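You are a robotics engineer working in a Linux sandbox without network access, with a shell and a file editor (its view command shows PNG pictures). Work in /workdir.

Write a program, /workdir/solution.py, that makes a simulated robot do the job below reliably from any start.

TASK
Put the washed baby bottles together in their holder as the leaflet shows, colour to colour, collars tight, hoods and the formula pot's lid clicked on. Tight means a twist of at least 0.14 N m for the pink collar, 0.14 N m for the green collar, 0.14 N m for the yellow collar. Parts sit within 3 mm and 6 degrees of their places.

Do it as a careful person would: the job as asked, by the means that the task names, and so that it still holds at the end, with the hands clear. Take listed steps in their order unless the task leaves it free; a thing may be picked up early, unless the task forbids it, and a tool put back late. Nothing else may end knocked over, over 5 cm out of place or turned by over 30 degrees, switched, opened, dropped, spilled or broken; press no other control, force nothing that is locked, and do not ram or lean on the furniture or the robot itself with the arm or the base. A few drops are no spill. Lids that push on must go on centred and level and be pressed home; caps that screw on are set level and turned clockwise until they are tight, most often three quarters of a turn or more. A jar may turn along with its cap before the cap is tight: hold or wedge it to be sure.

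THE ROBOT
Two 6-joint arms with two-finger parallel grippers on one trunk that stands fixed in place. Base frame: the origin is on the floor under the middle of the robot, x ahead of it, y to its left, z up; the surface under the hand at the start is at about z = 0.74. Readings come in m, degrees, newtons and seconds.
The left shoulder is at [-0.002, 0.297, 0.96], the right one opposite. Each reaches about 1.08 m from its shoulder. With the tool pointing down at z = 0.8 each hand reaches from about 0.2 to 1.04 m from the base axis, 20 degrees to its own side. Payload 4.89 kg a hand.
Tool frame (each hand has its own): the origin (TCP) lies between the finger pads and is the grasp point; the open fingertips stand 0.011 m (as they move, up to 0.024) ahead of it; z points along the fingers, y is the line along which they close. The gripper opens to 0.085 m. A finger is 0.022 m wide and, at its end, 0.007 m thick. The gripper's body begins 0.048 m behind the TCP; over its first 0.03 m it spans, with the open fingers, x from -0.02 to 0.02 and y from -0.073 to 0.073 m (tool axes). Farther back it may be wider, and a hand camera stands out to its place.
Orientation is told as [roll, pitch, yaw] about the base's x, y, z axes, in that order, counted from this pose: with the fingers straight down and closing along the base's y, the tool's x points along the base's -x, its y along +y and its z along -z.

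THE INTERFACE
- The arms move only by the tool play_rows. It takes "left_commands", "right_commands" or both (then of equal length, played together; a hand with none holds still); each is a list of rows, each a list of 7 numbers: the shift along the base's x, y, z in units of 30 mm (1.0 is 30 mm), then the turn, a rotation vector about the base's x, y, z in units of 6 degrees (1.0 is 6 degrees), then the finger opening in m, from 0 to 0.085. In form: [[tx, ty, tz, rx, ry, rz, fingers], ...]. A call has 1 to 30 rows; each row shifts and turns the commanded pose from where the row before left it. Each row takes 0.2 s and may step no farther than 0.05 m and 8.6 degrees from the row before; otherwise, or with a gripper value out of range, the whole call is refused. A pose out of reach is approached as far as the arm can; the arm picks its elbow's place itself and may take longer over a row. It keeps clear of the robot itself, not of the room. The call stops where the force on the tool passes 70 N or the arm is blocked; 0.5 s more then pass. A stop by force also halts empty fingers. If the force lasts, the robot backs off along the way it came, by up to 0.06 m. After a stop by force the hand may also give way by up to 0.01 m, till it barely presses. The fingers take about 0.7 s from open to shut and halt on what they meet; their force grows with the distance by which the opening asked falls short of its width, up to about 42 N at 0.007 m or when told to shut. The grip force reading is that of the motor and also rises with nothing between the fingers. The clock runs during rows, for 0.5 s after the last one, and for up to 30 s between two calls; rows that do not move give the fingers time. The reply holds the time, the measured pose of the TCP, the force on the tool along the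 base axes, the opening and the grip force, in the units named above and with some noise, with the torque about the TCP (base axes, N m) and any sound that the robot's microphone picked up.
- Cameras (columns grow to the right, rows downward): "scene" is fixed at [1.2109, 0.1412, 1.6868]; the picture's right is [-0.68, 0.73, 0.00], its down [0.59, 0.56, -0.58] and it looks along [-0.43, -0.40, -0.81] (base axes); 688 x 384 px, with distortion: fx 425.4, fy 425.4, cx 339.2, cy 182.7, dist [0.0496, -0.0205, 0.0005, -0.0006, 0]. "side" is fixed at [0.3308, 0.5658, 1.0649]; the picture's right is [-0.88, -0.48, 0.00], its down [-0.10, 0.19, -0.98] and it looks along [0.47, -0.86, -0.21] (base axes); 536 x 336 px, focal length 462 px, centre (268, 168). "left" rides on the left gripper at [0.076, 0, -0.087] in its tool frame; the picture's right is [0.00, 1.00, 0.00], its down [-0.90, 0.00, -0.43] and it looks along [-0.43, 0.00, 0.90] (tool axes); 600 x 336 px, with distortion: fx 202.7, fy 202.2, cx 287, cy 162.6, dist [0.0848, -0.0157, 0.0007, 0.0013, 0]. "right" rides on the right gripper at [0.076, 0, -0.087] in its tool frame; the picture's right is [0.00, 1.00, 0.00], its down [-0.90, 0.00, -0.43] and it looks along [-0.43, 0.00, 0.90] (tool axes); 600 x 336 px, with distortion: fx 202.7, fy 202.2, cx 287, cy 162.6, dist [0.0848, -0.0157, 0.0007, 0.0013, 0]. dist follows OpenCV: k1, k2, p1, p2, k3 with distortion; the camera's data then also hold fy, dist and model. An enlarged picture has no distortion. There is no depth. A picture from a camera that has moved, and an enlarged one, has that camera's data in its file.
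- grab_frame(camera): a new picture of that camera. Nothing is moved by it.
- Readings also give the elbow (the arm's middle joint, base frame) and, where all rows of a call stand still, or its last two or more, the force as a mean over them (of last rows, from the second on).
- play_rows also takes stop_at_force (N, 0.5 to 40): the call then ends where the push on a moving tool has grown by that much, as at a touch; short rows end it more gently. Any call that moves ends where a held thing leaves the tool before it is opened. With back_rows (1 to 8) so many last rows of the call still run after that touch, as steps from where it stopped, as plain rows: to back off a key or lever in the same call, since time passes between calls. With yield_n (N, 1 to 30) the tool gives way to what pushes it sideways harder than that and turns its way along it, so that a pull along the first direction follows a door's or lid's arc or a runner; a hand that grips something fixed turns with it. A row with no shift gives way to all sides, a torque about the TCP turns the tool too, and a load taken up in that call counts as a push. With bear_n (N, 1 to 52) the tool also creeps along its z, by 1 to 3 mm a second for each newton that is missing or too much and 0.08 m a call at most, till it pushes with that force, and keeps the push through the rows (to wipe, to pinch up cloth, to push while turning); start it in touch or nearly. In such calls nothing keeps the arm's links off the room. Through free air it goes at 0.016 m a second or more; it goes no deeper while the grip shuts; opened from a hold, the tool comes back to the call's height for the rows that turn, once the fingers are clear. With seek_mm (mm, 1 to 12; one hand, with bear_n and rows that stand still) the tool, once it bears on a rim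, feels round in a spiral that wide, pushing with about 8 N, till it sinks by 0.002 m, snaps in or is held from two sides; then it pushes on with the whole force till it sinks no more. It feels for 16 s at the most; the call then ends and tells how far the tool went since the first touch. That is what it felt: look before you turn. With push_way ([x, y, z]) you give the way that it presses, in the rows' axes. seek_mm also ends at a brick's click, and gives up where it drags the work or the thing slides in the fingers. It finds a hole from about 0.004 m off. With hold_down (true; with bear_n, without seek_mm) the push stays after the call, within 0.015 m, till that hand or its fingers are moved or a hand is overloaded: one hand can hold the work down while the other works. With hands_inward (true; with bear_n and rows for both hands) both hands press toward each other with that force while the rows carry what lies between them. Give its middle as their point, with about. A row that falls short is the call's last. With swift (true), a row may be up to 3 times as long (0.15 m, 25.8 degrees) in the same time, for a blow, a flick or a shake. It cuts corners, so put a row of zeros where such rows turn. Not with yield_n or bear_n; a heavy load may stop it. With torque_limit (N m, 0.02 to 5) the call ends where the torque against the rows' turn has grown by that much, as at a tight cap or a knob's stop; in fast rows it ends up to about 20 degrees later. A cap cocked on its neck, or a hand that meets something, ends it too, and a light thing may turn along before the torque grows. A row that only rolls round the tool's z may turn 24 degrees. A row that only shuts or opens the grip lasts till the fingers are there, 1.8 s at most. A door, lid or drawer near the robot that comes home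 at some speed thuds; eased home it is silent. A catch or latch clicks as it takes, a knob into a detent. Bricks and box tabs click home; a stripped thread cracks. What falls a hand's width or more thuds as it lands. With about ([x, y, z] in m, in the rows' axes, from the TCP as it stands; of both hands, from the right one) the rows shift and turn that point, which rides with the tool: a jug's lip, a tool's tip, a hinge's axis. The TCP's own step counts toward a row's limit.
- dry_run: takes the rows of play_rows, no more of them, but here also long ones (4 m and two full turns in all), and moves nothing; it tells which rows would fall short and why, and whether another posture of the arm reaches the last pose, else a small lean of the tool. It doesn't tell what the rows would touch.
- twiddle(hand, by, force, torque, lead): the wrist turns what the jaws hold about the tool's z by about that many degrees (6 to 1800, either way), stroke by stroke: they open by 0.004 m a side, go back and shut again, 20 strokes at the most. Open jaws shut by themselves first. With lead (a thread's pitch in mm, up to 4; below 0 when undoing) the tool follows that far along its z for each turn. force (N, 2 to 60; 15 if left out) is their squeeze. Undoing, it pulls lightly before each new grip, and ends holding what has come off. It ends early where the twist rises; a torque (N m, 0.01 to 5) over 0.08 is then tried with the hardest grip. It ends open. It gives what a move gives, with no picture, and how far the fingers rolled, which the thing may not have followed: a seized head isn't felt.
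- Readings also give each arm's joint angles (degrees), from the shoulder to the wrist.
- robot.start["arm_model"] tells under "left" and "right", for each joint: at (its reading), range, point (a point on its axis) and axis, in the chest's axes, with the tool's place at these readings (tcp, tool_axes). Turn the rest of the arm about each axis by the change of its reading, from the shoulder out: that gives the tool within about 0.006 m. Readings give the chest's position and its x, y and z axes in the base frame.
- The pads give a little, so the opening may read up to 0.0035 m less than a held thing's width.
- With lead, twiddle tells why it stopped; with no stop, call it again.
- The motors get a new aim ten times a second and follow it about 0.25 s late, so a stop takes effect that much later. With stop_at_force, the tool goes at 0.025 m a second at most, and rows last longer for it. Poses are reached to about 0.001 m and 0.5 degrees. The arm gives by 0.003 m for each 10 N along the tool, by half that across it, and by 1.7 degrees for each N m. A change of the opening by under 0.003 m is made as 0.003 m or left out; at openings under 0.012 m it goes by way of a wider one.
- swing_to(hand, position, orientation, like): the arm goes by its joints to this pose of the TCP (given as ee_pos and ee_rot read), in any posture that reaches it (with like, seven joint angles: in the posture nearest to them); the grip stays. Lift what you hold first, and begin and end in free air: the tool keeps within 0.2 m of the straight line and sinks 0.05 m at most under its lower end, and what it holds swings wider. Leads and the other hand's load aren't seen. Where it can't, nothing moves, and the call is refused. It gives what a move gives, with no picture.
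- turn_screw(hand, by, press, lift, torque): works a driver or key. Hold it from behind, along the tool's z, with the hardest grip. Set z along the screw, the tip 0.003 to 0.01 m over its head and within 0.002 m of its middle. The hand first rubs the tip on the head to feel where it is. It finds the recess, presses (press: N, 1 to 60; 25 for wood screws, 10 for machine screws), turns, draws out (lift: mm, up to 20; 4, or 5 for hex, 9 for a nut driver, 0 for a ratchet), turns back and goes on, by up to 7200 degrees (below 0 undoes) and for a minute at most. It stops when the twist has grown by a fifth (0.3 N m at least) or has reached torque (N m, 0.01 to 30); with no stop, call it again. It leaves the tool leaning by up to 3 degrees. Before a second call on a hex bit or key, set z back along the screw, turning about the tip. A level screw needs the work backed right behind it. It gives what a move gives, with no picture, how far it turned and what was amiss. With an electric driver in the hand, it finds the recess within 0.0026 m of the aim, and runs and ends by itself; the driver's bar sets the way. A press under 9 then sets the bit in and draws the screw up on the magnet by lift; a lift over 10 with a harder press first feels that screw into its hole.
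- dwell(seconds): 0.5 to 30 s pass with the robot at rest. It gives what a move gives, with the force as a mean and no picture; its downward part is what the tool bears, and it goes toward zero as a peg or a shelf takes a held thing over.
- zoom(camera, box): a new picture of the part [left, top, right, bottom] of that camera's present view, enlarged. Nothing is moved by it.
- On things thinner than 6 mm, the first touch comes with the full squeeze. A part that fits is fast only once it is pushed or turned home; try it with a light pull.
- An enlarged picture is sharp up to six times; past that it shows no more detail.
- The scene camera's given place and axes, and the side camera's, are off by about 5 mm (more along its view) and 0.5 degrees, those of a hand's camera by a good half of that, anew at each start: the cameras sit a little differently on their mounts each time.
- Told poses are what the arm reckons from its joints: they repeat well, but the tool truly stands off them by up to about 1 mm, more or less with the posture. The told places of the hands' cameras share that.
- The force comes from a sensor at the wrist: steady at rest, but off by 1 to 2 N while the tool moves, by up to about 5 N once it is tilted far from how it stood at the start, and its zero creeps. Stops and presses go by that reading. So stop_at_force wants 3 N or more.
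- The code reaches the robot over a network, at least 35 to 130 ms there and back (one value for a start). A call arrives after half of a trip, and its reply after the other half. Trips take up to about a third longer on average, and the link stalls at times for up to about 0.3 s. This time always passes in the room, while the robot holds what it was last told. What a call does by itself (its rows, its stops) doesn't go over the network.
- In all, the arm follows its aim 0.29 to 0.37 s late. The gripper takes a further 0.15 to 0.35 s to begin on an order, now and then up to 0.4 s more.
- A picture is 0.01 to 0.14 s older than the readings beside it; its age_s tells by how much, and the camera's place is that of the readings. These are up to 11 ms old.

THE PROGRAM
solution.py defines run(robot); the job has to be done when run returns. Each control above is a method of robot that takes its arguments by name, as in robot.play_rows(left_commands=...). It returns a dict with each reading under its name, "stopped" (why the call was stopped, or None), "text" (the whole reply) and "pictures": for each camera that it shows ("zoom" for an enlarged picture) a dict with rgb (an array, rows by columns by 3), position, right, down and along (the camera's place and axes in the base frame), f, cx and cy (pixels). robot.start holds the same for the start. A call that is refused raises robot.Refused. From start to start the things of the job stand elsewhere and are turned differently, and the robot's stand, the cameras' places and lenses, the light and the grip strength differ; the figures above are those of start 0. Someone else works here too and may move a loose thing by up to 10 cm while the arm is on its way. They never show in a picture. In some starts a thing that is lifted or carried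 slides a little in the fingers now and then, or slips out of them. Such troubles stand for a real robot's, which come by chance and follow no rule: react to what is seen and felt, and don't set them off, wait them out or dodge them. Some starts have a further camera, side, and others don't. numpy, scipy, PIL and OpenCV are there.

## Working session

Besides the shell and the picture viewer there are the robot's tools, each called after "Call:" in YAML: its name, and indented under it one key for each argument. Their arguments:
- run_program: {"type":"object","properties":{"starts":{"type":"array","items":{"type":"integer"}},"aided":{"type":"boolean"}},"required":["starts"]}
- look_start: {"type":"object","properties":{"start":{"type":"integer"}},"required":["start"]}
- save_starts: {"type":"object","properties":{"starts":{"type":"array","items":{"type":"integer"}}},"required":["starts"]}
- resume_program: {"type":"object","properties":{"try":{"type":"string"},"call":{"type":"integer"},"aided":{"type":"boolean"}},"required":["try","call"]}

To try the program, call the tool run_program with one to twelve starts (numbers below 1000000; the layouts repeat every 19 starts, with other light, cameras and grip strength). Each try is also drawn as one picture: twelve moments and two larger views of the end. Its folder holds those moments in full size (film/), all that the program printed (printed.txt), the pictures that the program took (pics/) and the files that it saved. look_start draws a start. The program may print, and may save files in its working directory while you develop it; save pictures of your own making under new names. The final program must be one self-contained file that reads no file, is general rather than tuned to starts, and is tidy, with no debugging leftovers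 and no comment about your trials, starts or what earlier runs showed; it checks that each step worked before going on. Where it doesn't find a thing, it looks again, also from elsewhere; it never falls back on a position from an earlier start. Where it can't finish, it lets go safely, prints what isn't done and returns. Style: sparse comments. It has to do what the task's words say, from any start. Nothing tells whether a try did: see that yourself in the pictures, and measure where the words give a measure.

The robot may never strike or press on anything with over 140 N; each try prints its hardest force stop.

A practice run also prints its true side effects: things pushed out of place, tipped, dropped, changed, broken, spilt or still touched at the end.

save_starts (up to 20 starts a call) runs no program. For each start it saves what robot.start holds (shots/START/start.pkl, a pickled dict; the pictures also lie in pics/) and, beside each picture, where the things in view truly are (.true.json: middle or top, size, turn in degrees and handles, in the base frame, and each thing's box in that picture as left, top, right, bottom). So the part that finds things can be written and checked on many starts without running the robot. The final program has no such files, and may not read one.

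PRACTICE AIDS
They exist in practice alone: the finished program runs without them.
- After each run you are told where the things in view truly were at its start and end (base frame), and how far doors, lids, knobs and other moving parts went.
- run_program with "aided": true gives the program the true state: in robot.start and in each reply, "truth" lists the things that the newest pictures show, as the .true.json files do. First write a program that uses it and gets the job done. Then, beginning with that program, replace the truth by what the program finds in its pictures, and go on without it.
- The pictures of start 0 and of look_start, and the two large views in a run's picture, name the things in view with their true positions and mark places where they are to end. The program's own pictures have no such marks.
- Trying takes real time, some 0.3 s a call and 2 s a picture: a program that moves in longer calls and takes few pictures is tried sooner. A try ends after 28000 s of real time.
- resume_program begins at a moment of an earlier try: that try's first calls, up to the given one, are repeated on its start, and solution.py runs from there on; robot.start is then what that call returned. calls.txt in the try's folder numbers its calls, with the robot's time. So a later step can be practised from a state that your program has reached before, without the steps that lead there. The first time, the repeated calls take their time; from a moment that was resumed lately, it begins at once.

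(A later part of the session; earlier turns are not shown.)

```bash
cd /workdir; cat src/d.py | head -420
```

```text
# ---------------------------------------------------------------- moving

class Arm:
    def __init__(self, robot, readings, hand):
        self.robot, self.readings, self.hand = robot, readings, hand
        self.opening, self.mount, self.white = 0.085, np.eye(4), None
        self.held, self.heard, self.idle_force = None, '', np.zeros(3)

    def read(self, name):
        return np.array(self.readings[f'{self.hand}_{name}'], float)

    @property
    def pose(self):
        R = Rotation.from_euler('xyz', self.read('ee_rot'), degrees=True).as_matrix()
        return pose(self.read('ee_pos'), R @ tool_axes(0))

    @property
    def joints(self):
        return np.radians(np.delete(self.read('joint angles'), 2))

    def load(self):
        """Spheres round the held part, in the tool frame."""
        if self.held is None:
            return None
        spheres = self.held.spheres()
        return np.c_[apply(self.held.frame, spheres[:, :3]), spheres[:, 3]]

    def play(self, poses=(), opening=None, rest=1, step=0.045, **options):
        """Goes through the poses and rests for some rows. Returns why it stopped early, or None."""
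        self.opening = self.opening if opening is None else float(opening)
        rows, last = [], self.pose
        for T in poses:
            shift, spin = between(last, T)
            n = int(max(norm(shift) / step, np.degrees(norm(spin)) / 8.3)) + 1
            rows += [np.r_[shift / n / 0.03, np.degrees(spin) / n / 6, self.opening].tolist()] * n
            last = T
        rows += [[0.0] * 6 + [self.opening]] * rest
        for first in range(0, len(rows), 30):
            try:
                reply = self.robot.play_rows(**{self.hand + '_commands': rows[first:first + 30]}, **options)
            except self.robot.Refused as refusal:
                raise Trouble(f'a move was refused: {refusal}')
            self.readings.update(reply)
            self.heard += ' '.join(line for line in reply['text'].splitlines() if line.startswith('heard'))
            if reply['stopped']:
                if 'left the tool' in reply['stopped']:
                    self.held = None
                    raise Trouble('the part slipped out of the fingers')
                return reply['stopped']
        return None

    def off(self, T):
        shift, spin = between(self.pose, T)
        return max(norm(shift), 0.08 * norm(spin))

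    def go(self, poses, opening=None, **options):
        """Like play, but the hand has to get there."""
        stopped = self.play(poses, opening, **options)
        if not stopped and 0.006 < self.off(poses[-1]) < 0.04:
            note('  short of aim', 1000 * (self.pose - poses[-1])[:3, 3])
            stopped = self.play(poses[-1:], step=0.01)
        if stopped or self.off(poses[-1]) > 0.012:
            raise Trouble(f'the {self.hand} arm did not get there: {stopped}')

    def follow(self, path, opening=None):
        poses = []
        for a, b in zip(path[:-1], path[1:]):
            if np.abs(b - a).max() > 1e-4:
                fine = forward(self.hand, np.linspace(a, b, 200))[0]
                shifts = norm(np.diff(fine[:, :3, 3], axis=0))
                spins = norm(rotvec(fine[1:, :3, :3] @ fine[:-1, :3, :3].transpose(0, 2, 1)))
                rows = np.cumsum(np.maximum(shifts / 0.04, np.degrees(spins) / 7.8))
                marks = np.linspace(0, rows[-1], int(rows[-1]) + 2)[1:]
                poses += list(fine[np.minimum(np.searchsorted(rows, marks) + 1, 199)]) + [fine[-1]]
        if poses:
            self.go(poses, opening)

    def settle(self, T):
        for _ in range(3):
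            if self.off(T) < 0.0004:
                break
            self.go([T])

    def lower(self, T, past=0.002):
        """Goes straight down to the pose T, or till it touches. Returns how far above T it stays."""
        self.idle_force = self.read('force')
        self.play([shifted(T, -UP * past)], step=0.003, stop_at_force=4)
        return self.above(T)

    def press(self, force, poses=(), rest=4, way=-UP, **options):
        self.play(poses, rest=rest, bear_n=force, push_way=way.tolist(), **options)

    def clicked(self):
        return 'snap' in self.heard or 'click' in self.heard

    def above(self, T):
        return self.pose[2, 3] - T[2, 3]

    def ease(self):
        """Takes the push off what is under the hand."""
        push = self.read('force')[2] - self.idle_force[2]
        if push > 3:
            self.play([shifted(self.pose, UP * 0.0003 * (push - 1))], rest=0)

    def look(self):
        reply = self.robot.grab_frame(camera=self.hand)
        view = View(reply['pictures'][self.hand], self.mount, self.white)
        self.white = view.white
        spheres = gripper_spheres(float(np.clip(self.read('gripper_width'), 0, 0.085)))[:-6]
        view.cover(apply(self.pose, spheres[:, :3]), spheres[:, 3] + 0.001)
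        return view


# ---------------------------------------------------------------- the job

# Places to look at for loose parts, counted from the holder's middle, each with the camera's heading.
SURVEY = [(-0.2, -0.15, 0), (-0.03, -0.27, -90), (0.12, -0.22, -15), (0.12, 0.22, 15), (-0.03, 0.28, 75), (-0.2, 0.17, 15)]
# The thread's pitch, the turn that runs a collar down it, the small turns after that, and the twist sought.
PITCH, FREE_RUN, NUDGE, TIGHT = 0.003, np.radians(600), np.radians(6), 0.21
# The length at the foot of a fitted part that does not show.
SUNK = {'bottle': 0.035, 'pot': 0.03, 'tube': 0.08}
# How far over its seat a part may come to rest: when it has gone in, and when it is only caught on an edge.
LANDINGS = {'bottle': (0.012, 0.035), 'tube': (0.025, 0.025), 'teat': (0.016, 0.016), 'collar': (0.0085, 0.023),
            'hood': (0.0045, 0.014), 'pot': (0.012, 0.035), 'lid': (0.0035, 0.012)}
TEAT_GRIP = 0.0195
SNAPPING = ('hood', 'lid')
ATTEMPTS = 7


class Job:
    def __init__(self, robot):
        self.robot, readings = robot, dict(robot.start)
        self.arms = {hand: Arm(robot, readings, hand) for hand in MIRROR}
        self.right, self.active = self.arms['right'], self.arms['left']
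        self.world = self.planner = self.plan = self.lost_at = None
        self.unsound = set()

    def travel(self, arm, T, opening=None):
        if self.active is not arm:
            self.travel(self.active, PARKED[self.active.hand])
            self.active = arm
        widest = max(opening or 0, arm.read('gripper_width'))
        arm.follow(self.planner.route(arm.hand, T, min(widest, 0.085), arm.load()), opening)

    def look_at(self, point, distance, yaw=0.0):
        for arm in self.arms.values():
            T = self.planner.viewpoint(arm.hand, point, distance, np.radians(yaw), 0.085)
            if T is not None:
                self.travel(arm, T, 0.085)
                return arm.look()
        raise Trouble('a place cannot be looked at')

    def prepare(self):
        """Finds the holder, and uses its rings to learn how the right camera sits on the hand."""
        holder, seen = spot_holder([View(picture) for picture in self.robot.start['pictures'].values()])
        self.world = World(holder)
        self.planner = Planner(self.world, lambda hand: self.arms[hand].joints)
        views = []
        for y, distance, yaw in ((0, 0.33, 0), (0.03, 0.2, -80), (-0.03, 0.2, 80), (0, 0.22, 0)):
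            views.append(self.look_at(apply(holder, np.array([[0, y, HOLDER[2]]]))[0], distance, yaw))
            if len(views) == 1:
                holder = self.world.holder = spot_holder(views)[0]
        holder, self.right.mount, share = fit_holder(views, holder, np.eye(4), calibrate=True)
        note('holder', holder[:2, 3], seen, share, self.right.mount[:3, 3], rotvec(self.right.mount[:3, :3]))
        self.world.holder = self.world.room = holder
        views += self.survey()
        self.world.furnish([spot_leaflet(views, holder, *ends) for ends in LEAFLETS])
        self.world.rack = spot_rack(views)[0]
        self.world.observe(views)

    def survey(self, distance=0.38, turn_by=0):
        points = apply(self.world.room, np.array(SURVEY) * [1, 1, 0])
        return [self.look_at(point, distance, yaw + turn_by) for point, (_, _, yaw) in zip(points, SURVEY)]

    def find(self, kind, well):
        """The loose parts that would do. If none is known, it looks where one was lost, then all round."""
        searches = [lambda: [], lambda: [self.look_at(self.lost_at, 0.33, yaw) for yaw in (-40, 40)], self.survey,
                    lambda: self.survey(0.28, 60)]
        for search in searches if self.lost_at is not None else searches[:1] + searches[2:]:
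            views = search()
            if views:
                self.world.observe(views)
            parts = [part for part in self.world.loose if (part.kind, part.colour) == (kind, OWN_COLOURS.get(kind, well))]
            if parts:
                return parts
        raise Trouble('the part is nowhere to be seen')

    def take(self, plan, replan):
        """Looks at the part from close by, plans anew for where it is, and lifts it."""
        for attempt in range(5):
            arm, near = self.arms[plan.hand], backed(plan.grasp, standoff(plan.part))
            if attempt and arm.off(near) < 0.012:
                break
            self.travel(arm, near, plan.bite.opening)
            self.lost_at = plan.part.middle
            same = [part for part in self.world.observe([arm.look()])
                    if (part.kind, part.colour) == (plan.part.kind, plan.part.colour) and norm(part.middle - self.lost_at) < 0.03]
            if not same:
                self.world.loose = [part for part in self.world.loose if part is not plan.part]
                raise Trouble('the part is not where it was')
            plan = replan(same[0])
            if plan is None or plan.part is not same[0]:
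                raise Trouble('the part is hemmed in')
        else:
            raise Trouble('the part cannot be located')
        part, bite = plan.part, plan.bite
        note('take', plan.hand, part.kind, part.colour, part.middle, part.certainty, versus(arm, part), 'open', bite.opening, 'slant', np.degrees(plan.slant), plan.fits)
        arm.go([near], bite.opening)
        arm.play([plan.grasp], step=0.005, stop_at_force=5)
        if arm.off(plan.grasp) > 0.004:
            raise Trouble('the fingers met something')
        arm.settle(plan.grasp)
        arm.play(opening=TEAT_GRIP if part.kind == 'teat' else 0.0)
        note('  width', arm.read('gripper_width'), arm.read('grasp_force'))
        width = TEAT_GRIP + 0.002 if part.kind == 'teat' else bite.width - 0.001
        if abs(arm.read('gripper_width') - width) > 0.004 or arm.read('grasp_force') < 2:
            raise Trouble('the fingers did not close on the part')
        self.world.loose.remove(part)
        self.plan, arm.held = plan, part.carried(np.linalg.inv(plan.grasp))
        arm.go([shifted(plan.grasp, UP * lift(part))], step=0.01, rest=0)

    def aim(self, arm, view, goal):
        """Sees how the part sits in the fingers, and gives the pose that brings it to the goal."""
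        T, plan = arm.pose, self.plan
        prior = arm.held.carried(T)
        if view.filling(prior) < 0.25:
            arm.held = None
            raise Trouble('the part is not in the fingers')
        sigma = [0.001, 0.0001, 0.001, 0.03, 0.03, 0.03] if goal.kind == 'tube' else [0.0002, 0.00005, 0.0006, 0.001, 0.002, 0.001]
        fits = [fit([view], prior.copy(-UP * slide), sigma, T[:3, :3], plan.bite.reach, (0.004, 0.003, 0.002, 0.0012))
                for slide in (0, 0.003, 0.006, 0.009, 0.013, -0.004, -0.008)]
        part, share = max(fits, key=lambda f: f[1] - 15 * norm(f[0].middle - prior.middle))
        note('  in hand', share, view.filling(prior), 1000 * (part.middle - prior.middle), 'prior', versus(arm, prior), 'fit', versus(arm, part))
        arm.held = part.carried(np.linalg.inv(T))
        part = arm.held.carried(plan.place)
        return shifted(turned(plan.place, turn(np.cross(part.axis, goal.axis)), part.foot), goal.foot - part.foot)

    def let_go(self, arm):
        arm.ease()
        T, self.lost_at, arm.held = arm.pose, arm.pose[:3, 3], None
        arm.play(opening=letting_go(self.plan.bite))
        arm.go([backed(T, standoff(self.plan.part))], step=0.015)

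    def set_down(self):
        plan, arm = self.plan, self.arms[self.plan.hand]
        self.travel(arm, shifted(plan.place, UP * 0.03))
        T = self.aim(arm, arm.look(), plan.goal)
        arm.go([shifted(T, UP * 0.015)])
        short = arm.lower(T, 0.003)
        note('  set down', plan.goal.middle, short)
        self.world.loose.append(plan.goal)
        self.let_go(arm)

    def track(self, views):
        """Follows the holder by its rings, as it may shift under the work."""
        world, held = self.world, [self.right.held.carried(self.right.pose)] if self.right.held else []
        bare = [view.without([*world.fitted.values(), *held]) for view in views]
        holder, _, share = fit_holder(bare, world.holder, self.right.mount)
        note('  track', share, 1000 * (holder - world.holder)[:2, 3])
        if share > 0.5:
            world.move_holder(holder)
        return share > 0.5

    def confirm(self, views, kind, well):
        """Tells whether a part on top of its stack is there, and notes just where."""
        part = self.world.fitted[kind, well]
        shown = Part(kind, part.colour, part.foot, hidden=SUNK.get(kind, 0.0))
        seen, share = fit(views, shown, [0.0005, 0.0005, 0, 0, 0, 0], reaches=(0.003, 0.002, 0.0012))
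        note('  confirm', kind, share, 1000 * (seen.foot - part.foot)[:2], versus(None, seen))
        if share > 0.3 and norm(seen.foot - part.foot) < 0.004:
            part.move(seen.foot, UP)
        return share > 0.3

    def insert(self, well):
        arm, kind = self.right, self.plan.part.kind
        self.travel(arm, shifted(self.plan.place, UP * (ENTRIES[kind] + 0.03)))
        view = arm.look()
        if not self.track([view]) and kind != 'tube':
            raise Trouble('the holder is not where it was')
        if kind == 'teat' and not self.confirm([view.without([arm.held.carried(arm.pose)])], 'tube', well):
            raise Trouble('the vent tube is not in its bottle')
        goal = self.world.seat(kind, well)
        T = self.aim(arm, view, goal)
        arm.go([shifted(T, UP * (ENTRIES[kind] + 0.006))])
        arm.settle(shifted(T, UP * (ENTRIES[kind] + 0.006)))
        if not self.land(kind, T):
            arm.go([shifted(arm.pose, UP * (ENTRIES[kind] + 0.02 - arm.above(T)))], step=0.01)
            raise Trouble('the part does not go into its place')
        part = arm.held.carried(arm.pose)
        self.world.fitted[kind, well] = goal
        self.let_go(arm)
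        self.finish(kind, well, part)

    def finish(self, kind, well, part):
        """Makes fast a part that has been let go on its seat, and checks it."""
        arm, high, fast = self.right, 0.0, True
        if kind == 'tube' or kind in SNAPPING and not arm.clicked():
            high = self.tap(kind, well, 5 if kind == 'tube' else 32)
        if kind == 'collar':
            fast = self.screw(well, Part(kind, well, part.foot))
            high = self.tap(kind, well, 4, 0.033)
        if high < -0.005:
            del self.world.fitted[kind, well]
            raise Trouble('the part has come off')
        if not fast or high > (0.0015 if kind in SNAPPING else 0.003) and not (kind in SNAPPING and arm.clicked()):
            self.unsound.add((kind, well))
        if kind in CARRIERS.values():
            view = arm.look()
            self.track([view])
            if not self.confirm([view], kind, well) and kind != 'collar':
                raise Trouble('the part did not stay in its place')

    def land(self, kind, T):
        """Lowers the held part onto its seat, and tells whether it got there."""
        arm, (home, caught) = self.right, LANDINGS[kind]
        arm.heard = ''
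        short = arm.lower(T, 0.002 if kind in ('tube', 'teat') else 0.008)
        note('  lowered', short, arm.read('force') - arm.idle_force)
        if not -0.007 < short < caught:
            return False
        if kind == 'teat':
            return self.seat_teat(T)
        for width in (3, 5, 5):
            if arm.above(T) < home or arm.clicked():
                break
            arm.press(6, seek_mm=width)
            note('  seek', arm.above(T), 1000 * (arm.pose - T)[:2, 3], (arm.readings['stopped'] or '')[30:60])
        if kind in SNAPPING:
            for force in (12, 18, 23):
                if not arm.clicked():
                    arm.press(force, rest=5)
                    note('  pressed', arm.above(T), force, arm.heard)
        return arm.above(T) < home or arm.clicked()

    def seat_teat(self, T):
        """Squeezed, a teat does not go over the vent tube: the fingers let it drop, then feel for its flange."""
        arm, seat = self.right, shifted(T, UP * (self.plan.place[2, 3] - T[2, 3] - 0.002))
        arm.ease()
        arm.play(opening=0.029, rest=2)
        high = arm.lower(seat, 0.002)
        note('  flange', high, arm.read('force') - arm.idle_force)
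        if high > 0.0035:
            arm.play([shifted(arm.pose, UP * 0.003)])
            arm.play(opening=TEAT_GRIP)
        return high <= 0.0035

    def tap(self, kind, well, force, opening=0.0):
        """Presses on a part's top with the fingertips, and returns how much too high it stands."""
        arm, part = self.right, self.world.fitted[kind, well]
        T = self.planner.pressing(part.at(part.length), opening, self.world.stack(well))
        self.travel(arm, shifted(T, UP * 0.05), opening)
        arm.go([shifted(T, UP * 0.02)])
        for options in ({}, {'seek_mm': 3}) if arm.lower(T, 0.007) > -0.005 else ():
            arm.press(force, rest=4 + force // 5, **options)
            arm.ease()
            if arm.above(T) < 0.003 or opening:
                break
        high = arm.above(T)
        note('  tap', high, kind)
        arm.go([shifted(arm.pose, UP * 0.055)], step=0.02)
        return high

    def screw(self, well, collar):
        """Turns the collar stroke by stroke, and tells whether it got tight."""
        arm, opening = self.right, bites(collar)[1].opening
        start, length = self.planner.stroke(collar, self.world.stack(well))
        self.travel(arm, shifted(start, UP * 0.06), opening)
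        arm.play([start], step=0.005, stop_at_force=5)
        total, tight = 0.0, 0
        while True:
            arm.settle(start)
            idle = arm.read('ft_torque')
            arm.play(opening=0.0)
            if total < FREE_RUN - 0.1:
                angle = min(length, FREE_RUN - total)
                sunk = self.run_down(collar, angle)
                collar, start = collar.copy(-UP * sunk), shifted(start, -UP * sunk)
            else:
                twists = self.tighten(collar, length, idle, 3 - tight)
                angle, tight = len(twists) * NUDGE, tight + sum(twist > TIGHT for twist in twists)
            total += angle
            arm.ease()
            arm.play(opening=opening)
            if tight >= 3 or total > 2 * FREE_RUN:
                arm.go([shifted(arm.pose, UP * 0.06)], step=0.015)
                return tight >= 3
            arm.go([turned(start, rot(2, -a), collar.foot) for a in np.linspace(angle, 0, int(angle / 0.13) + 2)])

    def run_down(self, collar, angle):
        """Turns the gripped collar down its thread, and returns how far it sank."""
        arm = self.right
        level = arm.pose
        arm.press(7)
        top = shifted(level, UP * arm.above(level))
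        arm.press(7, [shifted(turned(top, rot(2, -a), collar.foot), -UP * PITCH * a / (2 * np.pi))
                      for a in np.linspace(0, angle, int(angle / 0.13) + 2)[1:]], rest=3)
        note('  stroke', np.degrees(angle), -arm.above(top), arm.read('ft_torque'), arm.read('gripper_width'), arm.readings['stopped'])
        return np.clip(-arm.above(top), 0, 0.0005 + PITCH * angle / (2 * np.pi))

    def tighten(self, collar, length, idle, wanted):
        """Wedges the bottle in its well by leaning it, and nudges the collar on. Returns the twists felt."""
        arm, leans = self.right, np.linspace(0, LEAN, 7)[1:]
        leaned = self.planner.leaned(pose(collar.foot), collar, LEAN)
        centre, axis = leaned[:3, 3], leaned[:3, 2]
        arm.press(15, [self.planner.leaned(arm.pose, collar, a) for a in leans], way=-axis)
        twists = []
        while (len(twists) + 1) * NUDGE < min(length, 2.5) and sum(twist > TIGHT for twist in twists) < wanted:
            arm.press(15, [turned(arm.pose, turn(-axis * NUDGE * k / 3), centre) for k in (1, 2, 3)], 2, -axis)
            twists.append((arm.read('ft_torque') - idle + np.cross(arm.pose[:3, 3] - centre, arm.read('force'))) @ axis)
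        note('  twists', np.round(twists, 2))
        arm.press(8, [self.planner.leaned(arm.pose, collar, -a) for a in leans])
        return twists

    def recover(self, well):
        """Frees the hand after a step has gone wrong, and looks the holder over."""
        arm = self.active
        if arm.held is None:
            self.lost_at = np.append(arm.pose[:2, 3], TABLE)
```

```bash
cd /workdir; sed -n '415,500p' src/d.py; cat dbg.py; cat mk.py; cat st.py
```

```text
    def recover(self, well):
        """Frees the hand after a step has gone wrong, and looks the holder over."""
        arm = self.active
        if arm.held is None:
            self.lost_at = np.append(arm.pose[:2, 3], TABLE)
            arm.play(opening=min(0.085, max(arm.opening, arm.read('gripper_width') + 0.01)))
            arm.play([backed(arm.pose, 0.05)], step=0.01)
        else:
            arm.play([shifted(arm.pose, UP * 0.02)], step=0.01)
            self.plan = self.planner.putting_down(self.plan, well)
            self.set_down()
        self.review()

    def review(self):
        """Follows the holder if it has shifted, and strikes off what has come off it."""
        world = self.world
        views = [self.look_at(world.holder[:3, 3] + UP * 0.08, 0.26, yaw) for yaw in (-20, 20)]
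        if not self.track(views):
            world.move_holder(spot_holder(views)[0])
            self.track(views)
        for well in WELLS:
            for top in reversed(world.stack(well)):
                if top.kind not in OWN_COLOURS or self.confirm(views, top.kind, well):
                    break
                del world.fitted[top.kind, well]
        world.observe(views)

    def attempt(self, action, well, *details):
        try:
            action(well, *details)
        except Trouble as trouble:
            print(f'At the {well} well: {trouble}.')
            note('TROUBLE', well, details, trouble)
            for _ in range(3):
                try:
                    return self.recover(well)
                except Trouble as trouble:
                    note('TROUBLE in recovery', trouble)

    def add(self, well, kind):
        def replan(part):
            return self.planner.best([part], well) if part.kind == kind and part.colour == colour else self.planner.staging(part, well)

        colour = OWN_COLOURS.get(kind, well)
        self.take(self.planner.best(self.find(kind, well), well), replan)
        self.insert(well) if self.plan.fits else self.set_down()

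    def bring_out(self, well):
        """Moves a part that the bottles would shut in, while the way to it is still open."""
        complete = {step: self.world.seat(*step) for step in STEPS}
        plan = first(self.planner.staging(part, well) for part in self.world.loose
                     if part.kind != 'bottle' and not self.planner.graspable(part, [], complete))
        if plan:
            self.take(plan, lambda part: self.planner.staging(part, well))
            self.set_down()

    def work(self):
        for _ in range(3):
            self.attempt(self.bring_out, 'green')
        tries, fitted = Counter(), self.world.fitted
        while True:
            stuck = {step[1] for step in STEPS if step in self.unsound or tries[step] >= ATTEMPTS and step not in self.world.fitted}
            step = first(step for step in STEPS if step not in self.world.fitted and step[1] not in stuck)
            if step is None:
                return
            tries[step] += 1
            checkpoint(self)
            self.attempt(self.add, *step[::-1])


def run(robot):
    job = Job(robot)
    job.prepare()
    job.work()
    job.travel(job.right, PARKED['right'])
    print('not done:', [step for step in STEPS if step not in job.world.fitted], job.unsound)


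import pickle as _pk, time as _t
_S = {'n': 0, 'truth': None, 'log': open('log.txt', 'w'), 'calls': 0, 'time': 0}
_NAMES = {'vent tube': ('tube', 'blue'), 'teat': ('teat', 'amber'), 'formula pot': ('pot', 'purple'), 'formula pot lid': ('lid', 'purple')}
for _c in ('pink', 'green', 'yellow'):
    _NAMES.update({_c + ' baby bottle': ('bottle', _c), _c + ' collar': ('collar', _c), _c + ' hood': ('hood', _c)})


def note(*a):
    def f(x):
        if isinstance(x, np.ndarray) and x.ndim:
            return '[' + ' '.join(f'{v:.3g}' if abs(v) >= 1 else f'{v:.3f}' for v in x.ravel()) + ']'
        return f'{float(x):.4g}' if isinstance(x, (float, np.floating, np.ndarray)) else str(x)
    print(f"{_S['calls']}/v{_S['n'] - 1}", *map(f, a), file=_S['log'], flush=True)


def versus(arm, part):
    T = _S['truth']
    if not T: return ''
    T = T['things'] if isinstance(T, dict) else T
    T = [t for t in T if _NAMES.get(t['name']) == (part.kind, part.colour)]
    if not T: return 'T?'
    key = 'centre' if 'centre' in T[0] else 'middle'
    t = min(T, key=lambda t: norm(np.array(t[key]) - part.middle))
    return 'err ' + str(np.round(1000 * (part.middle - np.array(t[key])), 1).tolist()) + f" tilt {np.degrees(part.tilt):.0f}/{t.get('tilt')}"


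class _Spy:
    def __init__(self, robot):
        self._r, self.start, self.Refused = robot, robot.start, robot.Refused
    def __getattr__(self, name):
        def call(**kw):
            _S['calls'] += 1
            r = getattr(self._r, name)(**kw)
            if r.get('truth'): _S['truth'] = r['truth']
            odd = [l for l in r['text'].splitlines() if l.startswith('heard') or 'reach' in l or 'other arm' in l]
            if odd or (r.get('stopped') and not kw.get('stop_at_force') and not kw.get('seek_mm')): note('   !', r.get('stopped'), *[l[:110] for l in odd])
            return r
        return call


_look = Arm.look
def _look_saved(self, *a, **k):
    v = _look(self, *a, **k)
    d = {k: x for k, x in v.__dict__.items() if k not in ('image', 'chroma')}
    d['rgb'] = np.round(v.image * v.white).astype(np.uint8)
    _pk.dump(([d], self.pose, self.held and (self.held.kind, self.held.colour, self.held.foot, self.held.axis), _S['truth']), open(f"v{_S['n']}.pkl", 'wb'))
    _S['n'] += 1
    return v
Arm.look = _look_saved
_run = run
def run(robot):
    _run(_Spy(robot))


def checkpoint(job):
    w = job.world
    P = lambda p: (p.kind, p.colour, p.foot, p.axis)
    _pk.dump(dict(holder=w.holder, room=w.room, rack=w.rack, furniture=w.furniture, loose=[P(p) for p in w.loose],
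                  fitted={k: P(p) for k, p in w.fitted.items()}, active=job.active.hand,
                  arms={h: (a.mount, a.white, a.opening) for h, a in job.arms.items()}), open(f"s{_S['calls']}.pkl", 'wb'))


def _restore(job):
    import base64
    d = _pk.loads(base64.b64decode(_STATE))
    w = job.world = World(d['holder'])
    w.room, w.rack, w.furniture = d['room'], d['rack'], d['furniture']
    w.loose = [Part(*p) for p in d['loose']]; w.fitted = {k: Part(*p) for k, p in d['fitted'].items()}
    job.planner = Planner(w, lambda hand: job.arms[hand].joints); job.active = job.arms[d['active']]
    for h, a in job.arms.items(): a.mount, a.white, a.opening = d['arms'][h]
    _S['calls'] = _CALL
"""mk.py [run call] [extra.py]: builds the dev solution.py"""
import sys, base64, glob
s=''.join(open(f).read() for f in sorted(glob.glob('/workdir/src/[a-e].py')))+open('/workdir/dbg.py').read()
a=sys.argv[1:]
if a and not a[0].endswith('.py'):
    s+=f"\n_STATE={base64.b64encode(open(f'{a[0]}/s{a[1]}.pkl','rb').read())!r}\n_CALL={a[1]}\nJob.prepare=_restore\n"; a=a[2:]
for f in a: s+='\n'+open(f).read()
compile(s,'s','exec'); open('/workdir/solution.py','w').write(s)
import re,sys,glob,collections,numpy as np
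D=collections.defaultdict(list)
for f in sorted(sum((glob.glob(f'runs/{r}*/log.txt') for r in sys.argv[1:]),[])):
    kind=None; tag=f.split('/')[1].split('start')[1]
    for l in open(f):
        w=l.split()
        if w[1]=='take': kind=w[3]
        if w[1] in('lowered','seek','pressed','flange','tap','width'): D[w[1],kind].append(1000*float(w[2]))
        if w[1]=='confirm': D['confirm',w[2]].append(100*float(w[3]))
        if w[1:3]==['in','hand']: D['inhand',kind].append(100*float(w[3]))
        if w[1]=='track' and kind!='tube': D['track',''].append(100*float(w[2]))
        if w[1]=='stroke': D['stroke',w[2]].append(1000*float(w[3]))
        if w[1]=='twists': t=[float(x) for x in re.findall(r'-?\d+\.?\d*',l.split('twists')[1])]; D['twist n',''].append(len(t)); D['twist3',''].append(100*sorted(t)[-3])
        m=re.search(r'prior err (\[.*?\]) tilt (\d+)/(\d+) fit err (\[.*?\]) tilt (\d+)',l)
        if m and (max(map(abs,eval(m[1])+eval(m[4])))>2.6 or abs(int(m[2])-int(m[3]))>4): print(tag,w[0],kind,w[3][:4],m[0])
for k in sorted(D): print(*k,len(D[k]),np.round(np.percentile(D[k],[0,10,50,90,100]),1))
```

```bash
cd /workdir; cat runs/030_start15/log.txt | cut -c1-220 | head -70; ls runs/030_start15 | head -80; cat runs/030_start15/calls.txt | wc -l
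```

```text
9/v3 holder [0.659 -0.205] 0.891 0.9952 [-0.001 0.003 0.002] [-0.002 0.001 0.004]
23/v10 take right bottle pink [0.486 -0.311 0.795] 0.7694 err [1.9, -0.6, -0.0] tilt 0/0 open 0.07 slant 0 True
29/v10   width 0.0495 35.4
32/v11   track 0.9975 [-0.745 0.274]
32/v11   in hand 0.8683 0.9783 [0.264 0.038 0.163] prior err [1.9, 0.7, 0.6] tilt 0/0 fit err [2.2, 0.8, 0.8] tilt 0/0
37/v11   lowered 0.0003705 [0.200 0.400 1.5]
43/v13 take right bottle green [0.681 0.027 0.795] 0.8301 err [1.7, -0.2, -0.0] tilt 0/0 open 0.07 slant 0 True
49/v13   width 0.0492 35.7
52/v14   track 0.9862 [0.653 -0.302]
52/v14   in hand 0.4072 0.9753 [0.342 -0.129 -0.259] prior err [1.2, -1.5, -0.8] tilt 0/1 fit err [1.5, -1.6, -1.1] tilt 0/1
57/v14   lowered -0.0002525 [-0.300 -0.700 0.600]
61/v15 take right bottle yellow [0.765 -0.111 0.795] 0.6553 err [2.0, 0.3, 0.0] tilt 0/0 open 0.07 slant 0 True
64/v15   width 0.0495 35.4
67/v16   track 0.9641 [0.555 0.205]
67/v16   in hand 0.4048 0.8791 [0.174 0.220 -0.682] prior err [1.2, -1.3, 0.1] tilt 0/0 fit err [1.3, -1.1, -0.6] tilt 0/0
72/v16   lowered 0.02122 [0.400 -0.400 0.800]
73/v16   seek -0.0007764 [-1.06 -0.979]  it sank and bears again, or i
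78/v17 take right tube blue [0.554 -0.124 0.752] 0.8315 err [1.8, 0.3, 0.7] tilt 80/80 open 0.054 slant 40 True
84/v17   width 0.0321 36
87/v18   track 0 [0.000 0.000]
87/v18   in hand 0.6536 0.7392 [-0.488 3.87 -2.44] prior err [0.7, 0.7, -1.4] tilt 0/0 fit err [0.2, 4.6, -3.8] tilt 1/0
92/v18   lowered 0.005515 [0.100 0.000 0.800]
99/v18   tap 0.0001636 tube
101/v19   track 0.9943 [-1.07 -0.527]
101/v19   confirm tube 0.8163 [0.854 1.26] err [2.2, 0.2, 0.5] tilt 0/0
102/v19    ! None right hand out of reach, approached as far as the arm can: row 11 (row 11: the arm would meet the other arm; s
102/v19 TROUBLE green ('tube',) the right arm did not get there: None
104/v19    ! None right hand out of reach, approached as far as the arm can: row 1 (row 1: the arm would meet the other arm; sho
108/v21   track 0.9968 [0.680 0.378]
108/v21   confirm tube 0.8772 [0.150 0.078] err [2.9, 0.7, 0.5] tilt 0/0
109/v21    ! None right hand out of reach, approached as far as the arm can: row 17 (row 17: the arm would meet the other arm; s
110/v21 TROUBLE green ('tube',) the right arm did not get there: None
113/v21    ! None right hand out of reach, approached as far as the arm can: row 1 (row 1: the arm would meet the other arm; sho
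113/v21 TROUBLE in recovery the right arm did not get there: None
115/v21    ! None right hand out of reach, approached as far as the arm can: row 1 (row 1: the arm would meet the other arm; sho
116/v21    ! None right hand out of reach, approached as far as the arm can: row 1 (row 1: the arm would meet the other arm; sho
116/v21 TROUBLE in recovery the right arm did not get there: None
118/v21    ! None right hand out of reach, approached as far as the arm can: row 1 (row 1: the arm would meet the other arm; sho
119/v21    ! None right hand out of reach, approached as far as the arm can: row 1 (row 1: the arm would meet the other arm; sho
119/v21 TROUBLE in recovery the right arm did not get there: None
120/v21    ! None right hand out of reach, approached as far as the arm can: row 1 (row 1: the arm would meet the other arm; sho
120/v21 TROUBLE green ('tube',) the right arm did not get there: None
122/v21    ! None right hand out of reach, approached as far as the arm can: row 1 (row 1: the arm would meet the other arm; sho
123/v21    ! None right hand out of reach, approached as far as the arm can: row 1 (row 1: the arm would meet the other arm; sho
123/v21 TROUBLE in recovery the right arm did not get there: None
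125/v21    ! None right hand out of reach, approached as far as the arm can: row 1 (row 1: the arm would meet the other arm; sho
126/v21    ! None right hand out of reach, approached as far as the arm can: row 1 (row 1: the arm would meet the other arm; sho
126/v21 TROUBLE in recovery the right arm did not get there: None
128/v21    ! None right hand out of reach, approached as far as the arm can: row 1 (row 1: the arm would meet the other arm; sho
129/v21    ! None right hand out of reach, approached as far as the arm can: row 1 (row 1: the arm would meet the other arm; sho
129/v21 TROUBLE in recovery the right arm did not get there: None
130/v21    ! None right hand out of reach, approached as far as the arm can: row 1 (row 1: the arm would meet the other arm; sho
130/v21 TROUBLE green ('tube',) the right arm did not get there: None
132/v21    ! None right hand out of reach, approached as far as the arm can: row 1 (row 1: the arm would meet the other arm; sho
133/v21    ! None right hand out of reach, approached as far as the arm can: row 1 (row 1: the arm would meet the other arm; sho
133/v21 TROUBLE in recovery the right arm did not get there: None
135/v21    ! None right hand out of reach, approached as far as the arm can: row 1 (row 1: the arm would meet the other arm; sho
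136/v21    ! None right hand out of reach, approached as far as the arm can: row 1 (row 1: the arm would meet the other arm; sho
136/v21 TROUBLE in recovery the right arm did not get there: None
138/v21    ! None right hand out of reach, approached as far as the arm can: row 1 (row 1: the arm would meet the other arm; sho
139/v21    ! None right hand out of reach, approached as far as the arm can: row 1 (row 1: the arm would meet the other arm; sho
139/v21 TROUBLE in recovery the right arm did not get there: None
140/v21    ! None right hand out of reach, approached as far as the arm can: row 1 (row 1: the arm would meet the other arm; sho
140/v21 TROUBLE green ('tube',) the right arm did not get there: None
142/v21    ! None right hand out of reach, approached as far as the arm can: row 1 (row 1: the arm would meet the other arm; sho
143/v21    ! None right hand out of reach, approached as far as the arm can: row 1 (row 1: the arm would meet the other arm; sho
143/v21 TROUBLE in recovery the right arm did not get there: None
145/v21    ! None right hand out of reach, approached as far as the arm can: row 1 (row 1: the arm would meet the other arm; sho
146/v21    ! None right hand out of reach, approached as far as the arm can: row 1 (row 1: the arm would meet the other arm; sho
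146/v21 TROUBLE in recovery the right arm did not get there: None
calls.txt
film
film.png
log.txt
pics
printed.txt
s101.pkl
s108.pkl
s119.pkl
s129.pkl
s139.pkl
s149.pkl
s159.pkl
s169.pkl
s179.pkl
s189.pkl
s199.pkl
s209.pkl
s21.pkl
s219.pkl
s229.pkl
s239.pkl
s269.pkl
s277.pkl
s311.pkl
s317.pkl
s324.pkl
s330.pkl
s336.pkl
s346.pkl
s356.pkl
s366.pkl
s376.pkl
s386.pkl
s39.pkl
s396.pkl
s406.pkl
s416.pkl
s59.pkl
s75.pkl
solution.py
v0.pkl
v1.pkl
v10.pkl
v11.pkl
v12.pkl
v13.pkl
v14.pkl
v15.pkl
v16.pkl
v17.pkl
v18.pkl
v19.pkl
v2.pkl
v20.pkl
v21.pkl
v22.pkl
v23.pkl
v24.pkl
v25.pkl
v26.pkl
v27.pkl
v28.pkl
v29.pkl
v3.pkl
v30.pkl
v31.pkl
v32.pkl
v33.pkl
v34.pkl
v35.pkl
v36.pkl
v37.pkl
v38.pkl
v39.pkl
v4.pkl
v40.pkl
v41.pkl
v42.pkl
v43.pkl
427
```

```bash
cd /workdir; grep -v "out of reach\|did not get there: None" runs/030_start15/log.txt | cut -c1-200 | sed -n '24,80p'; sed -n '100,104p' runs/030_start15/calls.txt | cut -c1-600; cat runs/030_start15/printed.txt | tail -20
```

```text
101/v19   track 0.9943 [-1.07 -0.527]
101/v19   confirm tube 0.8163 [0.854 1.26] err [2.2, 0.2, 0.5] tilt 0/0
108/v21   track 0.9968 [0.680 0.378]
108/v21   confirm tube 0.8772 [0.150 0.078] err [2.9, 0.7, 0.5] tilt 0/0
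241/v22 take right teat amber [0.417 -0.124 0.759] 0.9373 err [1.6, 0.7, 0.0] tilt 0/0 open 0.053 slant 0 True
247/v22   width 0.0216 8.1
250/v23   track 0.9945 [-0.673 -0.316]
250/v23   confirm tube 0.9062 [-0.018 0.044] err [2.1, 0.4, 0.5] tilt 0/0
250/v23   in hand 0.4048 0.8148 [0.021 -0.025 -0.144] prior err [0.7, 1.6, -0.8] tilt 0/2 fit err [0.7, 1.6, -1.0] tilt 0/2
253/v23   lowered 0.008547 [0.000 0.300 1.2]
255/v23   flange 0.007591 [-0.500 0.200 -0.100]
258/v23 TROUBLE pink ('teat',) the part does not go into its place
261/v24   in hand 0.4098 0.7513 [0.174 0.048 -9.26] prior err [0.8, 0.4, 8.7] tilt 0/1 fit err [1.0, 0.4, -0.5] tilt 0/1
263/v24   set down [0.520 -0.120 0.759] -0.0009108
269/v26   track 0.9984 [0.627 0.285]
269/v26   confirm tube 0.8929 [0.205 -0.643] err [3.0, 0.0, 0.5] tilt 0/0
271/v27 TROUBLE pink ('teat',) the part is not where it was
277/v29   track 0.9984 [-0.121 0.234]
277/v29   confirm tube 0.8596 [0.044 -0.041] err [2.9, 0.2, 0.5] tilt 0/0
281/v31 take right teat amber [0.438 -0.154 0.759] 0.9332 err [1.7, 0.3, 0.0] tilt 0/0 open 0.053 slant 0 True
287/v31   width 0.0216 8
290/v32   track 0.9867 [-0.583 -0.299]
290/v32   confirm tube 1 [-0.005 0.049] err [2.3, -0.0, 0.5] tilt 0/0
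290/v32   in hand 0.4419 0.8198 [0.549 0.300 -0.802] prior err [1.5, 0.5, -1.3] tilt 0/1 fit err [2.0, 0.8, -2.1] tilt 0/1
295/v32   lowered 0.007689 [0.400 -0.100 0.900]
297/v32   flange 0.007091 [-0.100 -0.200 0.100]
300/v32 TROUBLE pink ('teat',) the part does not go into its place
303/v33   in hand 0 0.4749 [0.000 0.000 0.000] prior err [0.4, -1.7, -3.7] tilt 0/79 fit err [0.4, -1.7, -3.7] tilt 0/79
305/v33   set down [0.520 -0.120 0.759] -0.002811
311/v35   track 0 [0.000 0.000]
311/v35   track 0.1263 [0.772 -1.51]
311/v35   confirm tube 0 [0.000 0.000] err [48.2, 0.2, 60.5] tilt 0/98
311/v35 TROUBLE pink ('tube',) there is no free way for the arm
317/v37   track 0.07306 [-6.03 -0.832]
317/v37   track 0.08224 [-0.392 2.09]
324/v39   track 0.09329 [-0.028 2.04]
324/v39   track 0.1176 [2.26 -0.112]
324/v39 TROUBLE pink ('tube',) there is no free way for the arm
330/v41   track 0.09791 [0.448 -0.104]
330/v41   track 0.09791 [0.448 -0.104]
330/v41 TROUBLE pink ('tube',) there is no free way for the arm
336/v43   track 0.1295 [1.64 0.626]
336/v43   track 0.09864 [1.48 1.92]
100 197.7 s play_rows
101 197.8 s grab_frame
102 202.7 s play_rows
103 204.1 s play_rows
104 205.0 s play_rows
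Traceback (most recent call last):
  File "solution.py", line 1541, in run
    _run(_Spy(robot))
    ~~~~^^^^^^^^^^^^^
  File "solution.py", line 1486, in run
    job.travel(job.right, PARKED['right'])
    ~~~~~~~~~~^^^^^^^^^^^^^^^^^^^^^^^^^^^^
  File "solution.py", line 1141, in travel
    arm.follow(self.planner.route(arm.hand, T, min(widest, 0.085), arm.load()), opening)
    ~~~~~~~~~~^^^^^^^^^^^^^^^^^^^^^^^^^^^^^^^^^^^^^^^^^^^^^^^^^^^^^^^^^^^^^^^^^^^^^^^^^^
  File "solution.py", line 1074, in follow
    self.go(poses, opening)
    ~~~~~~~^^^^^^^^^^^^^^^^
  File "solution.py", line 1061, in go
    raise Trouble(f'the {self.hand} arm did not get there: {stopped}')
<run_path>.Trouble: the right arm did not get there: None
```

View /workdir/runs/030_start15/film.png

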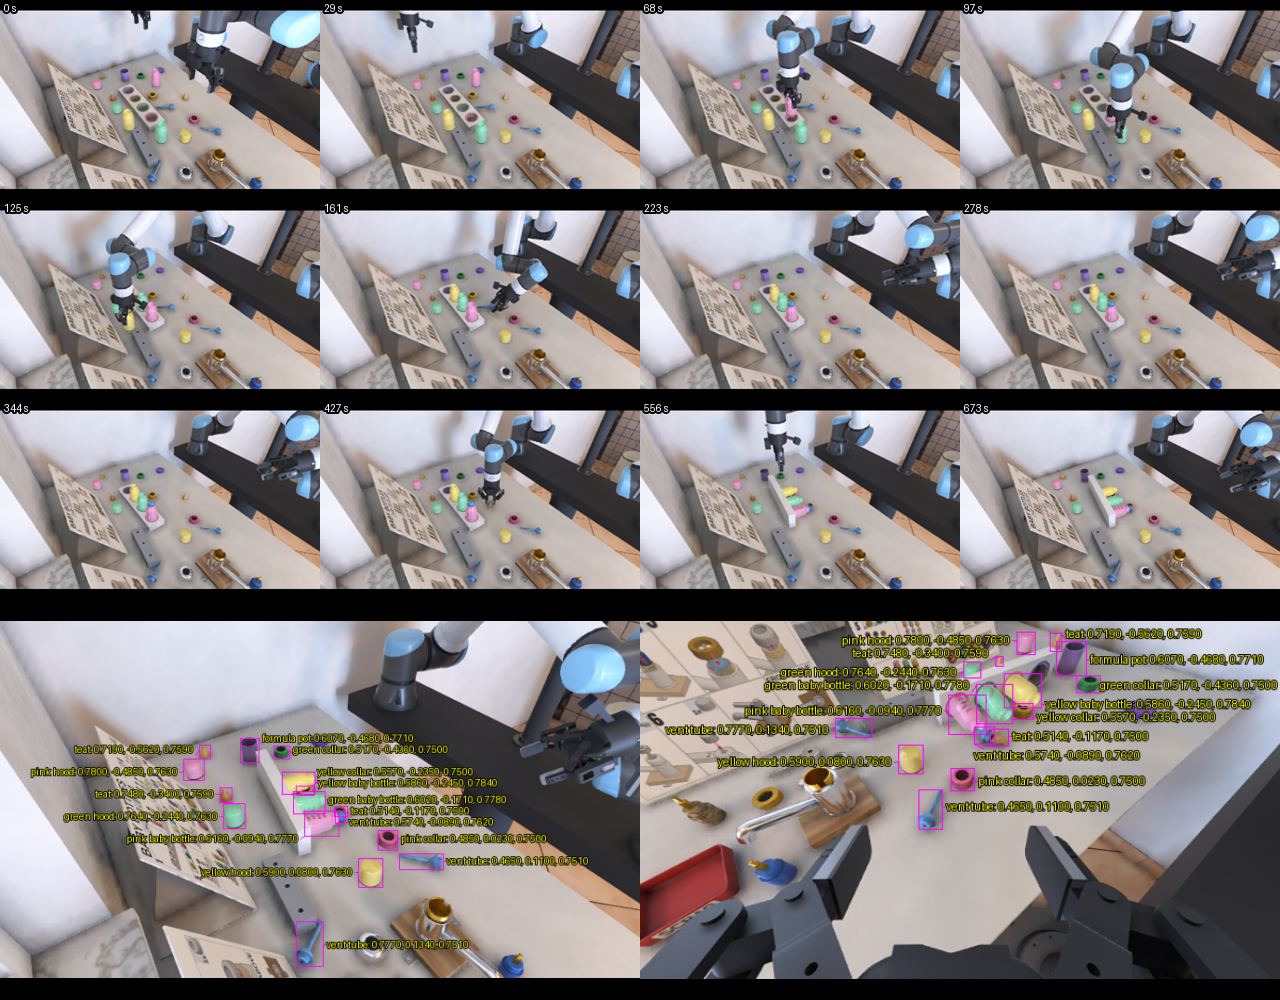

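```bash
cd /workdir; for s in 0 2 3 7 8 10 11 12 15 16 17 18; do echo "== $s"; grep -A8 "take right teat" runs/030_start$s/log.txt | grep "width\|lowered\|flange\|TROUBLE\|!" | cut -c1-100 | awk '{printf "%s | ", $0} /flange|TROUBLE/{print ""}' | sed 's/[0-9]*\/v[0-9]* *//g'; echo; done
```

```text
== 0
width 0.0212 9.4 | lowered 0.00892 [0.300 -0.500 0.900] | flange 0.009191 [-0.600 0.200 -0.300] | 
TROUBLE pink ('teat',) the part does not go into its place | 
! stopped in row 17 (right hand): the held thing left the tool; the commanded pose is now | width 0.0212 8.4 | lowered 0.009206 [0.600 -0.500 0.600] | flange 0.007391 [-0.300 0.100 0.300] | 
TROUBLE pink ('teat',) the part does not go into its place | 
! stopped in row 15 (right hand): the force on the tool passed its limit at 70 N (the rea | width 0.0216 8.9 | lowered 0.009379 [-0.600 -0.800 0.500] | flange 0.006291 [-0.100 0.500 0.500] | 
TROUBLE pink ('teat',) the part does not go into its place | 
! stopped in row 15 (right hand): the force on the tool passed its limit at 70 N (the rea | width 0.0216 8.1 | lowered 0.008847 [0.200 0.300 1.1] | flange 0.006791 [0.700 -0.300 -0.200] | 
TROUBLE pink ('teat',) the part does not go into its place | 
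width 0.0216 7.4 | lowered 0.008776 [0.000 0.900 0.400] | flange 0.006891 [0.400 0.000 0.200] | 
TROUBLE pink ('teat',) the part does not go into its place | 
! stopped in row 17 (right hand): the held thing left the tool; the commanded pose is now | width 0.0216 8.3 | lowered 0.009362 [0.600 -0.200 1.1] | flange -0.001109 [-0.500 0.500 2.3] | 
width 0.0216 7.8 | lowered 0.007397 [0.300 0.100 -0.500] | flange -0.001209 [0.300 -1.2 2.3] | 
width 0.0216 7.4 | lowered 0.009894 [-0.500 -0.200 1.2] | flange -0.001109 [0.400 -0.100 1.8] | 

== 2
width 0.022 5.9 | lowered 0.007706 [0.300 0.000 0.000] | flange -0.0004088 [0.200 -0.100 2.6] | 
width 0.0216 7.5 | lowered 0.006576 [-0.100 0.200 0.100] | flange -0.0006088 [0.600 -0.100 2.5] | 
width 0.022 6.7 | lowered 0.008765 [-0.400 -0.300 1.1] | flange 0.005524 [0.300 0.200 -0.600] | 
TROUBLE yellow ('teat',) the part does not go into its place | 
! stopped in row 7 (right hand): the held thing left the tool; the commanded pose is now  | width 0.0244 15.1 | lowered 0.009309 [0.100 -0.100 0.600] | ! None heard: thud | flange -0.002354 [-0.200 0.100 0.200] | 

== 3
width 0.0215 9.5 | lowered 0.008765 [0.600 -0.400 1.3] | flange -0.001509 [-0.600 0.600 2.2] | 
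! stopped in row 1 (right hand): the held thing left the tool; the commanded pose is now  | TROUBLE green ('teat',) the part slipped out of the fingers | 
width 0.0211 8.7 | lowered 0.008985 [0.800 -0.400 1.1] | flange -0.001309 [0.000 0.500 1.2] | 
width 0.0211 10 | lowered 0.009589 [-0.100 0.100 0.700] | flange 0.005746 [0.600 -0.200 1] | 
TROUBLE yellow ('teat',) the part does not go into its place | 
! stopped in row 5 (right hand): the held thing left the tool; the commanded pose is now  | 
== 7
width 0.0219 6.6 | lowered 0.008654 [0.300 0.600 0.400] | flange -0.001654 [-0.400 -0.800 0.600] | 
width 0.0224 5.7 | lowered 0.009821 [0.000 -0.800 1.6] | flange -0.001776 [0.700 0.300 0.400] | 

== 8
width 0.0218 7.6 | lowered 0.008491 [-0.300 0.100 0.400] | flange -0.001009 [0.400 -0.100 2.7] | 
width 0.0218 7.8 | lowered 0.0087 [0.300 -0.200 0.300] | flange -0.001209 [0.200 -0.100 2.7] | 
width 0.0218 8.2 | lowered 0.009365 [0.200 -0.200 1.2] | flange -0.001576 [0.500 -0.400 0.700] | 

== 10
width 0.0216 7.2 | lowered 0.00818 [0.400 -0.500 0.000] | flange -0.001209 [0.200 0.700 -0.700] | 
width 0.0212 8.7 | lowered 0.009332 [-0.600 -0.100 0.900] | flange 0.006191 [0.400 0.600 -0.500] | 
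TROUBLE green ('teat',) the part does not go into its place | 
width 0.0212 9.6 | lowered 0.008712 [-0.200 -0.300 0.900] | flange 0.007591 [-0.400 0.100 1.2] | 
TROUBLE green ('teat',) the part does not go into its place | 
! stopped in row 6 (right hand): the force on the tool passed its limit at 75 N (the read | width 0.0208 9 | lowered 0.008705 [0.500 0.200 -0.400] | flange -0.001409 [-0.900 0.500 2.1] | 
width 0.0216 8.7 | lowered 0.00774 [-0.100 -0.400 0.100] | flange -0.001409 [-0.700 -0.500 2.3] | 

== 11
width 0.0216 7.5 | lowered 0.007023 [-0.800 -0.100 0.500] | flange -0.001309 [0.600 -0.100 0.100] | 
width 0.022 8 | lowered 0.007925 [0.100 0.200 -0.200] | flange -0.001509 [0.100 -0.300 0.300] | 

== 12
width 0.0216 8.2 | lowered 0.008482 [0.900 -0.500 0.900] | flange 0.007291 [-0.400 0.100 0.600] | 
TROUBLE pink ('teat',) the part does not go into its place | 
width 0.0216 10.1 | lowered 0.009044 [-1.4 0.800 0.200] | flange -0.001609 [0.600 -0.500 2.7] | 
width 0.022 9.8 | lowered 0.007388 [0.600 -1 0.400] | flange 0.006391 [0.000 0.300 0.100] | 
TROUBLE green ('teat',) the part does not go into its place | 
width 0.0216 8.2 | lowered 0.007471 [-0.800 0.400 0.600] | flange -0.001109 [0.100 -0.500 0.600] | 
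width 0.0216 8.3 | lowered 0.008849 [-0.400 -0.600 0.300] | flange -0.001154 [0.300 0.500 0.100] | 

== 15
width 0.0216 8.1 | lowered 0.008547 [0.000 0.300 1.2] | flange 0.007591 [-0.500 0.200 -0.100] | 
TROUBLE pink ('teat',) the part does not go into its place | 
width 0.0216 8 | lowered 0.007689 [0.400 -0.100 0.900] | flange 0.007091 [-0.100 -0.200 0.100] | 
TROUBLE pink ('teat',) the part does not go into its place | 

== 16
width 0.0218 7.4 | lowered 0.007608 [-0.200 -0.300 1.6] | flange -0.001209 [0.000 -0.100 0.800] | 
width 0.0221 6.6 | lowered 0.009367 [0.700 0.900 1.5] | flange -0.001309 [-0.600 -0.100 1.6] | 
width 0.0195 0 | TROUBLE yellow ('teat',) the fingers did not close on the part | 
width 0.0218 7.9 | lowered 0.00585 [-0.400 -0.900 0.600] | flange -0.001209 [-0.300 -0.300 1.3] | 

== 17
width 0.0216 6.8 | lowered 0.009088 [-0.700 -0.200 0.900] | flange -0.001409 [-0.100 0.300 2.2] | 
width 0.0216 9.1 | lowered 0.00871 [-0.400 0.100 1] | flange -0.001409 [-0.600 0.100 2.3] | 
width 0.0212 8.7 | width 0.0216 9.1 | lowered 0.01002 [-0.600 0.100 0.200] | flange -0.001409 [0.500 -0.300 0.700] | 

== 18
width 0.022 7 | lowered 0.008312 [0.100 0.000 0.800] | flange -0.001209 [-0.100 -0.200 2.3] | 
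width 0.022 6.6 | lowered 0.009497 [0.200 0.100 1.2] | flange -0.001409 [0.000 0.000 1.8] | 
width 0.022 6.8 | lowered 0.006433 [-0.100 -0.200 0.000] | flange -0.001209 [-0.200 0.000 1.8] | 
```

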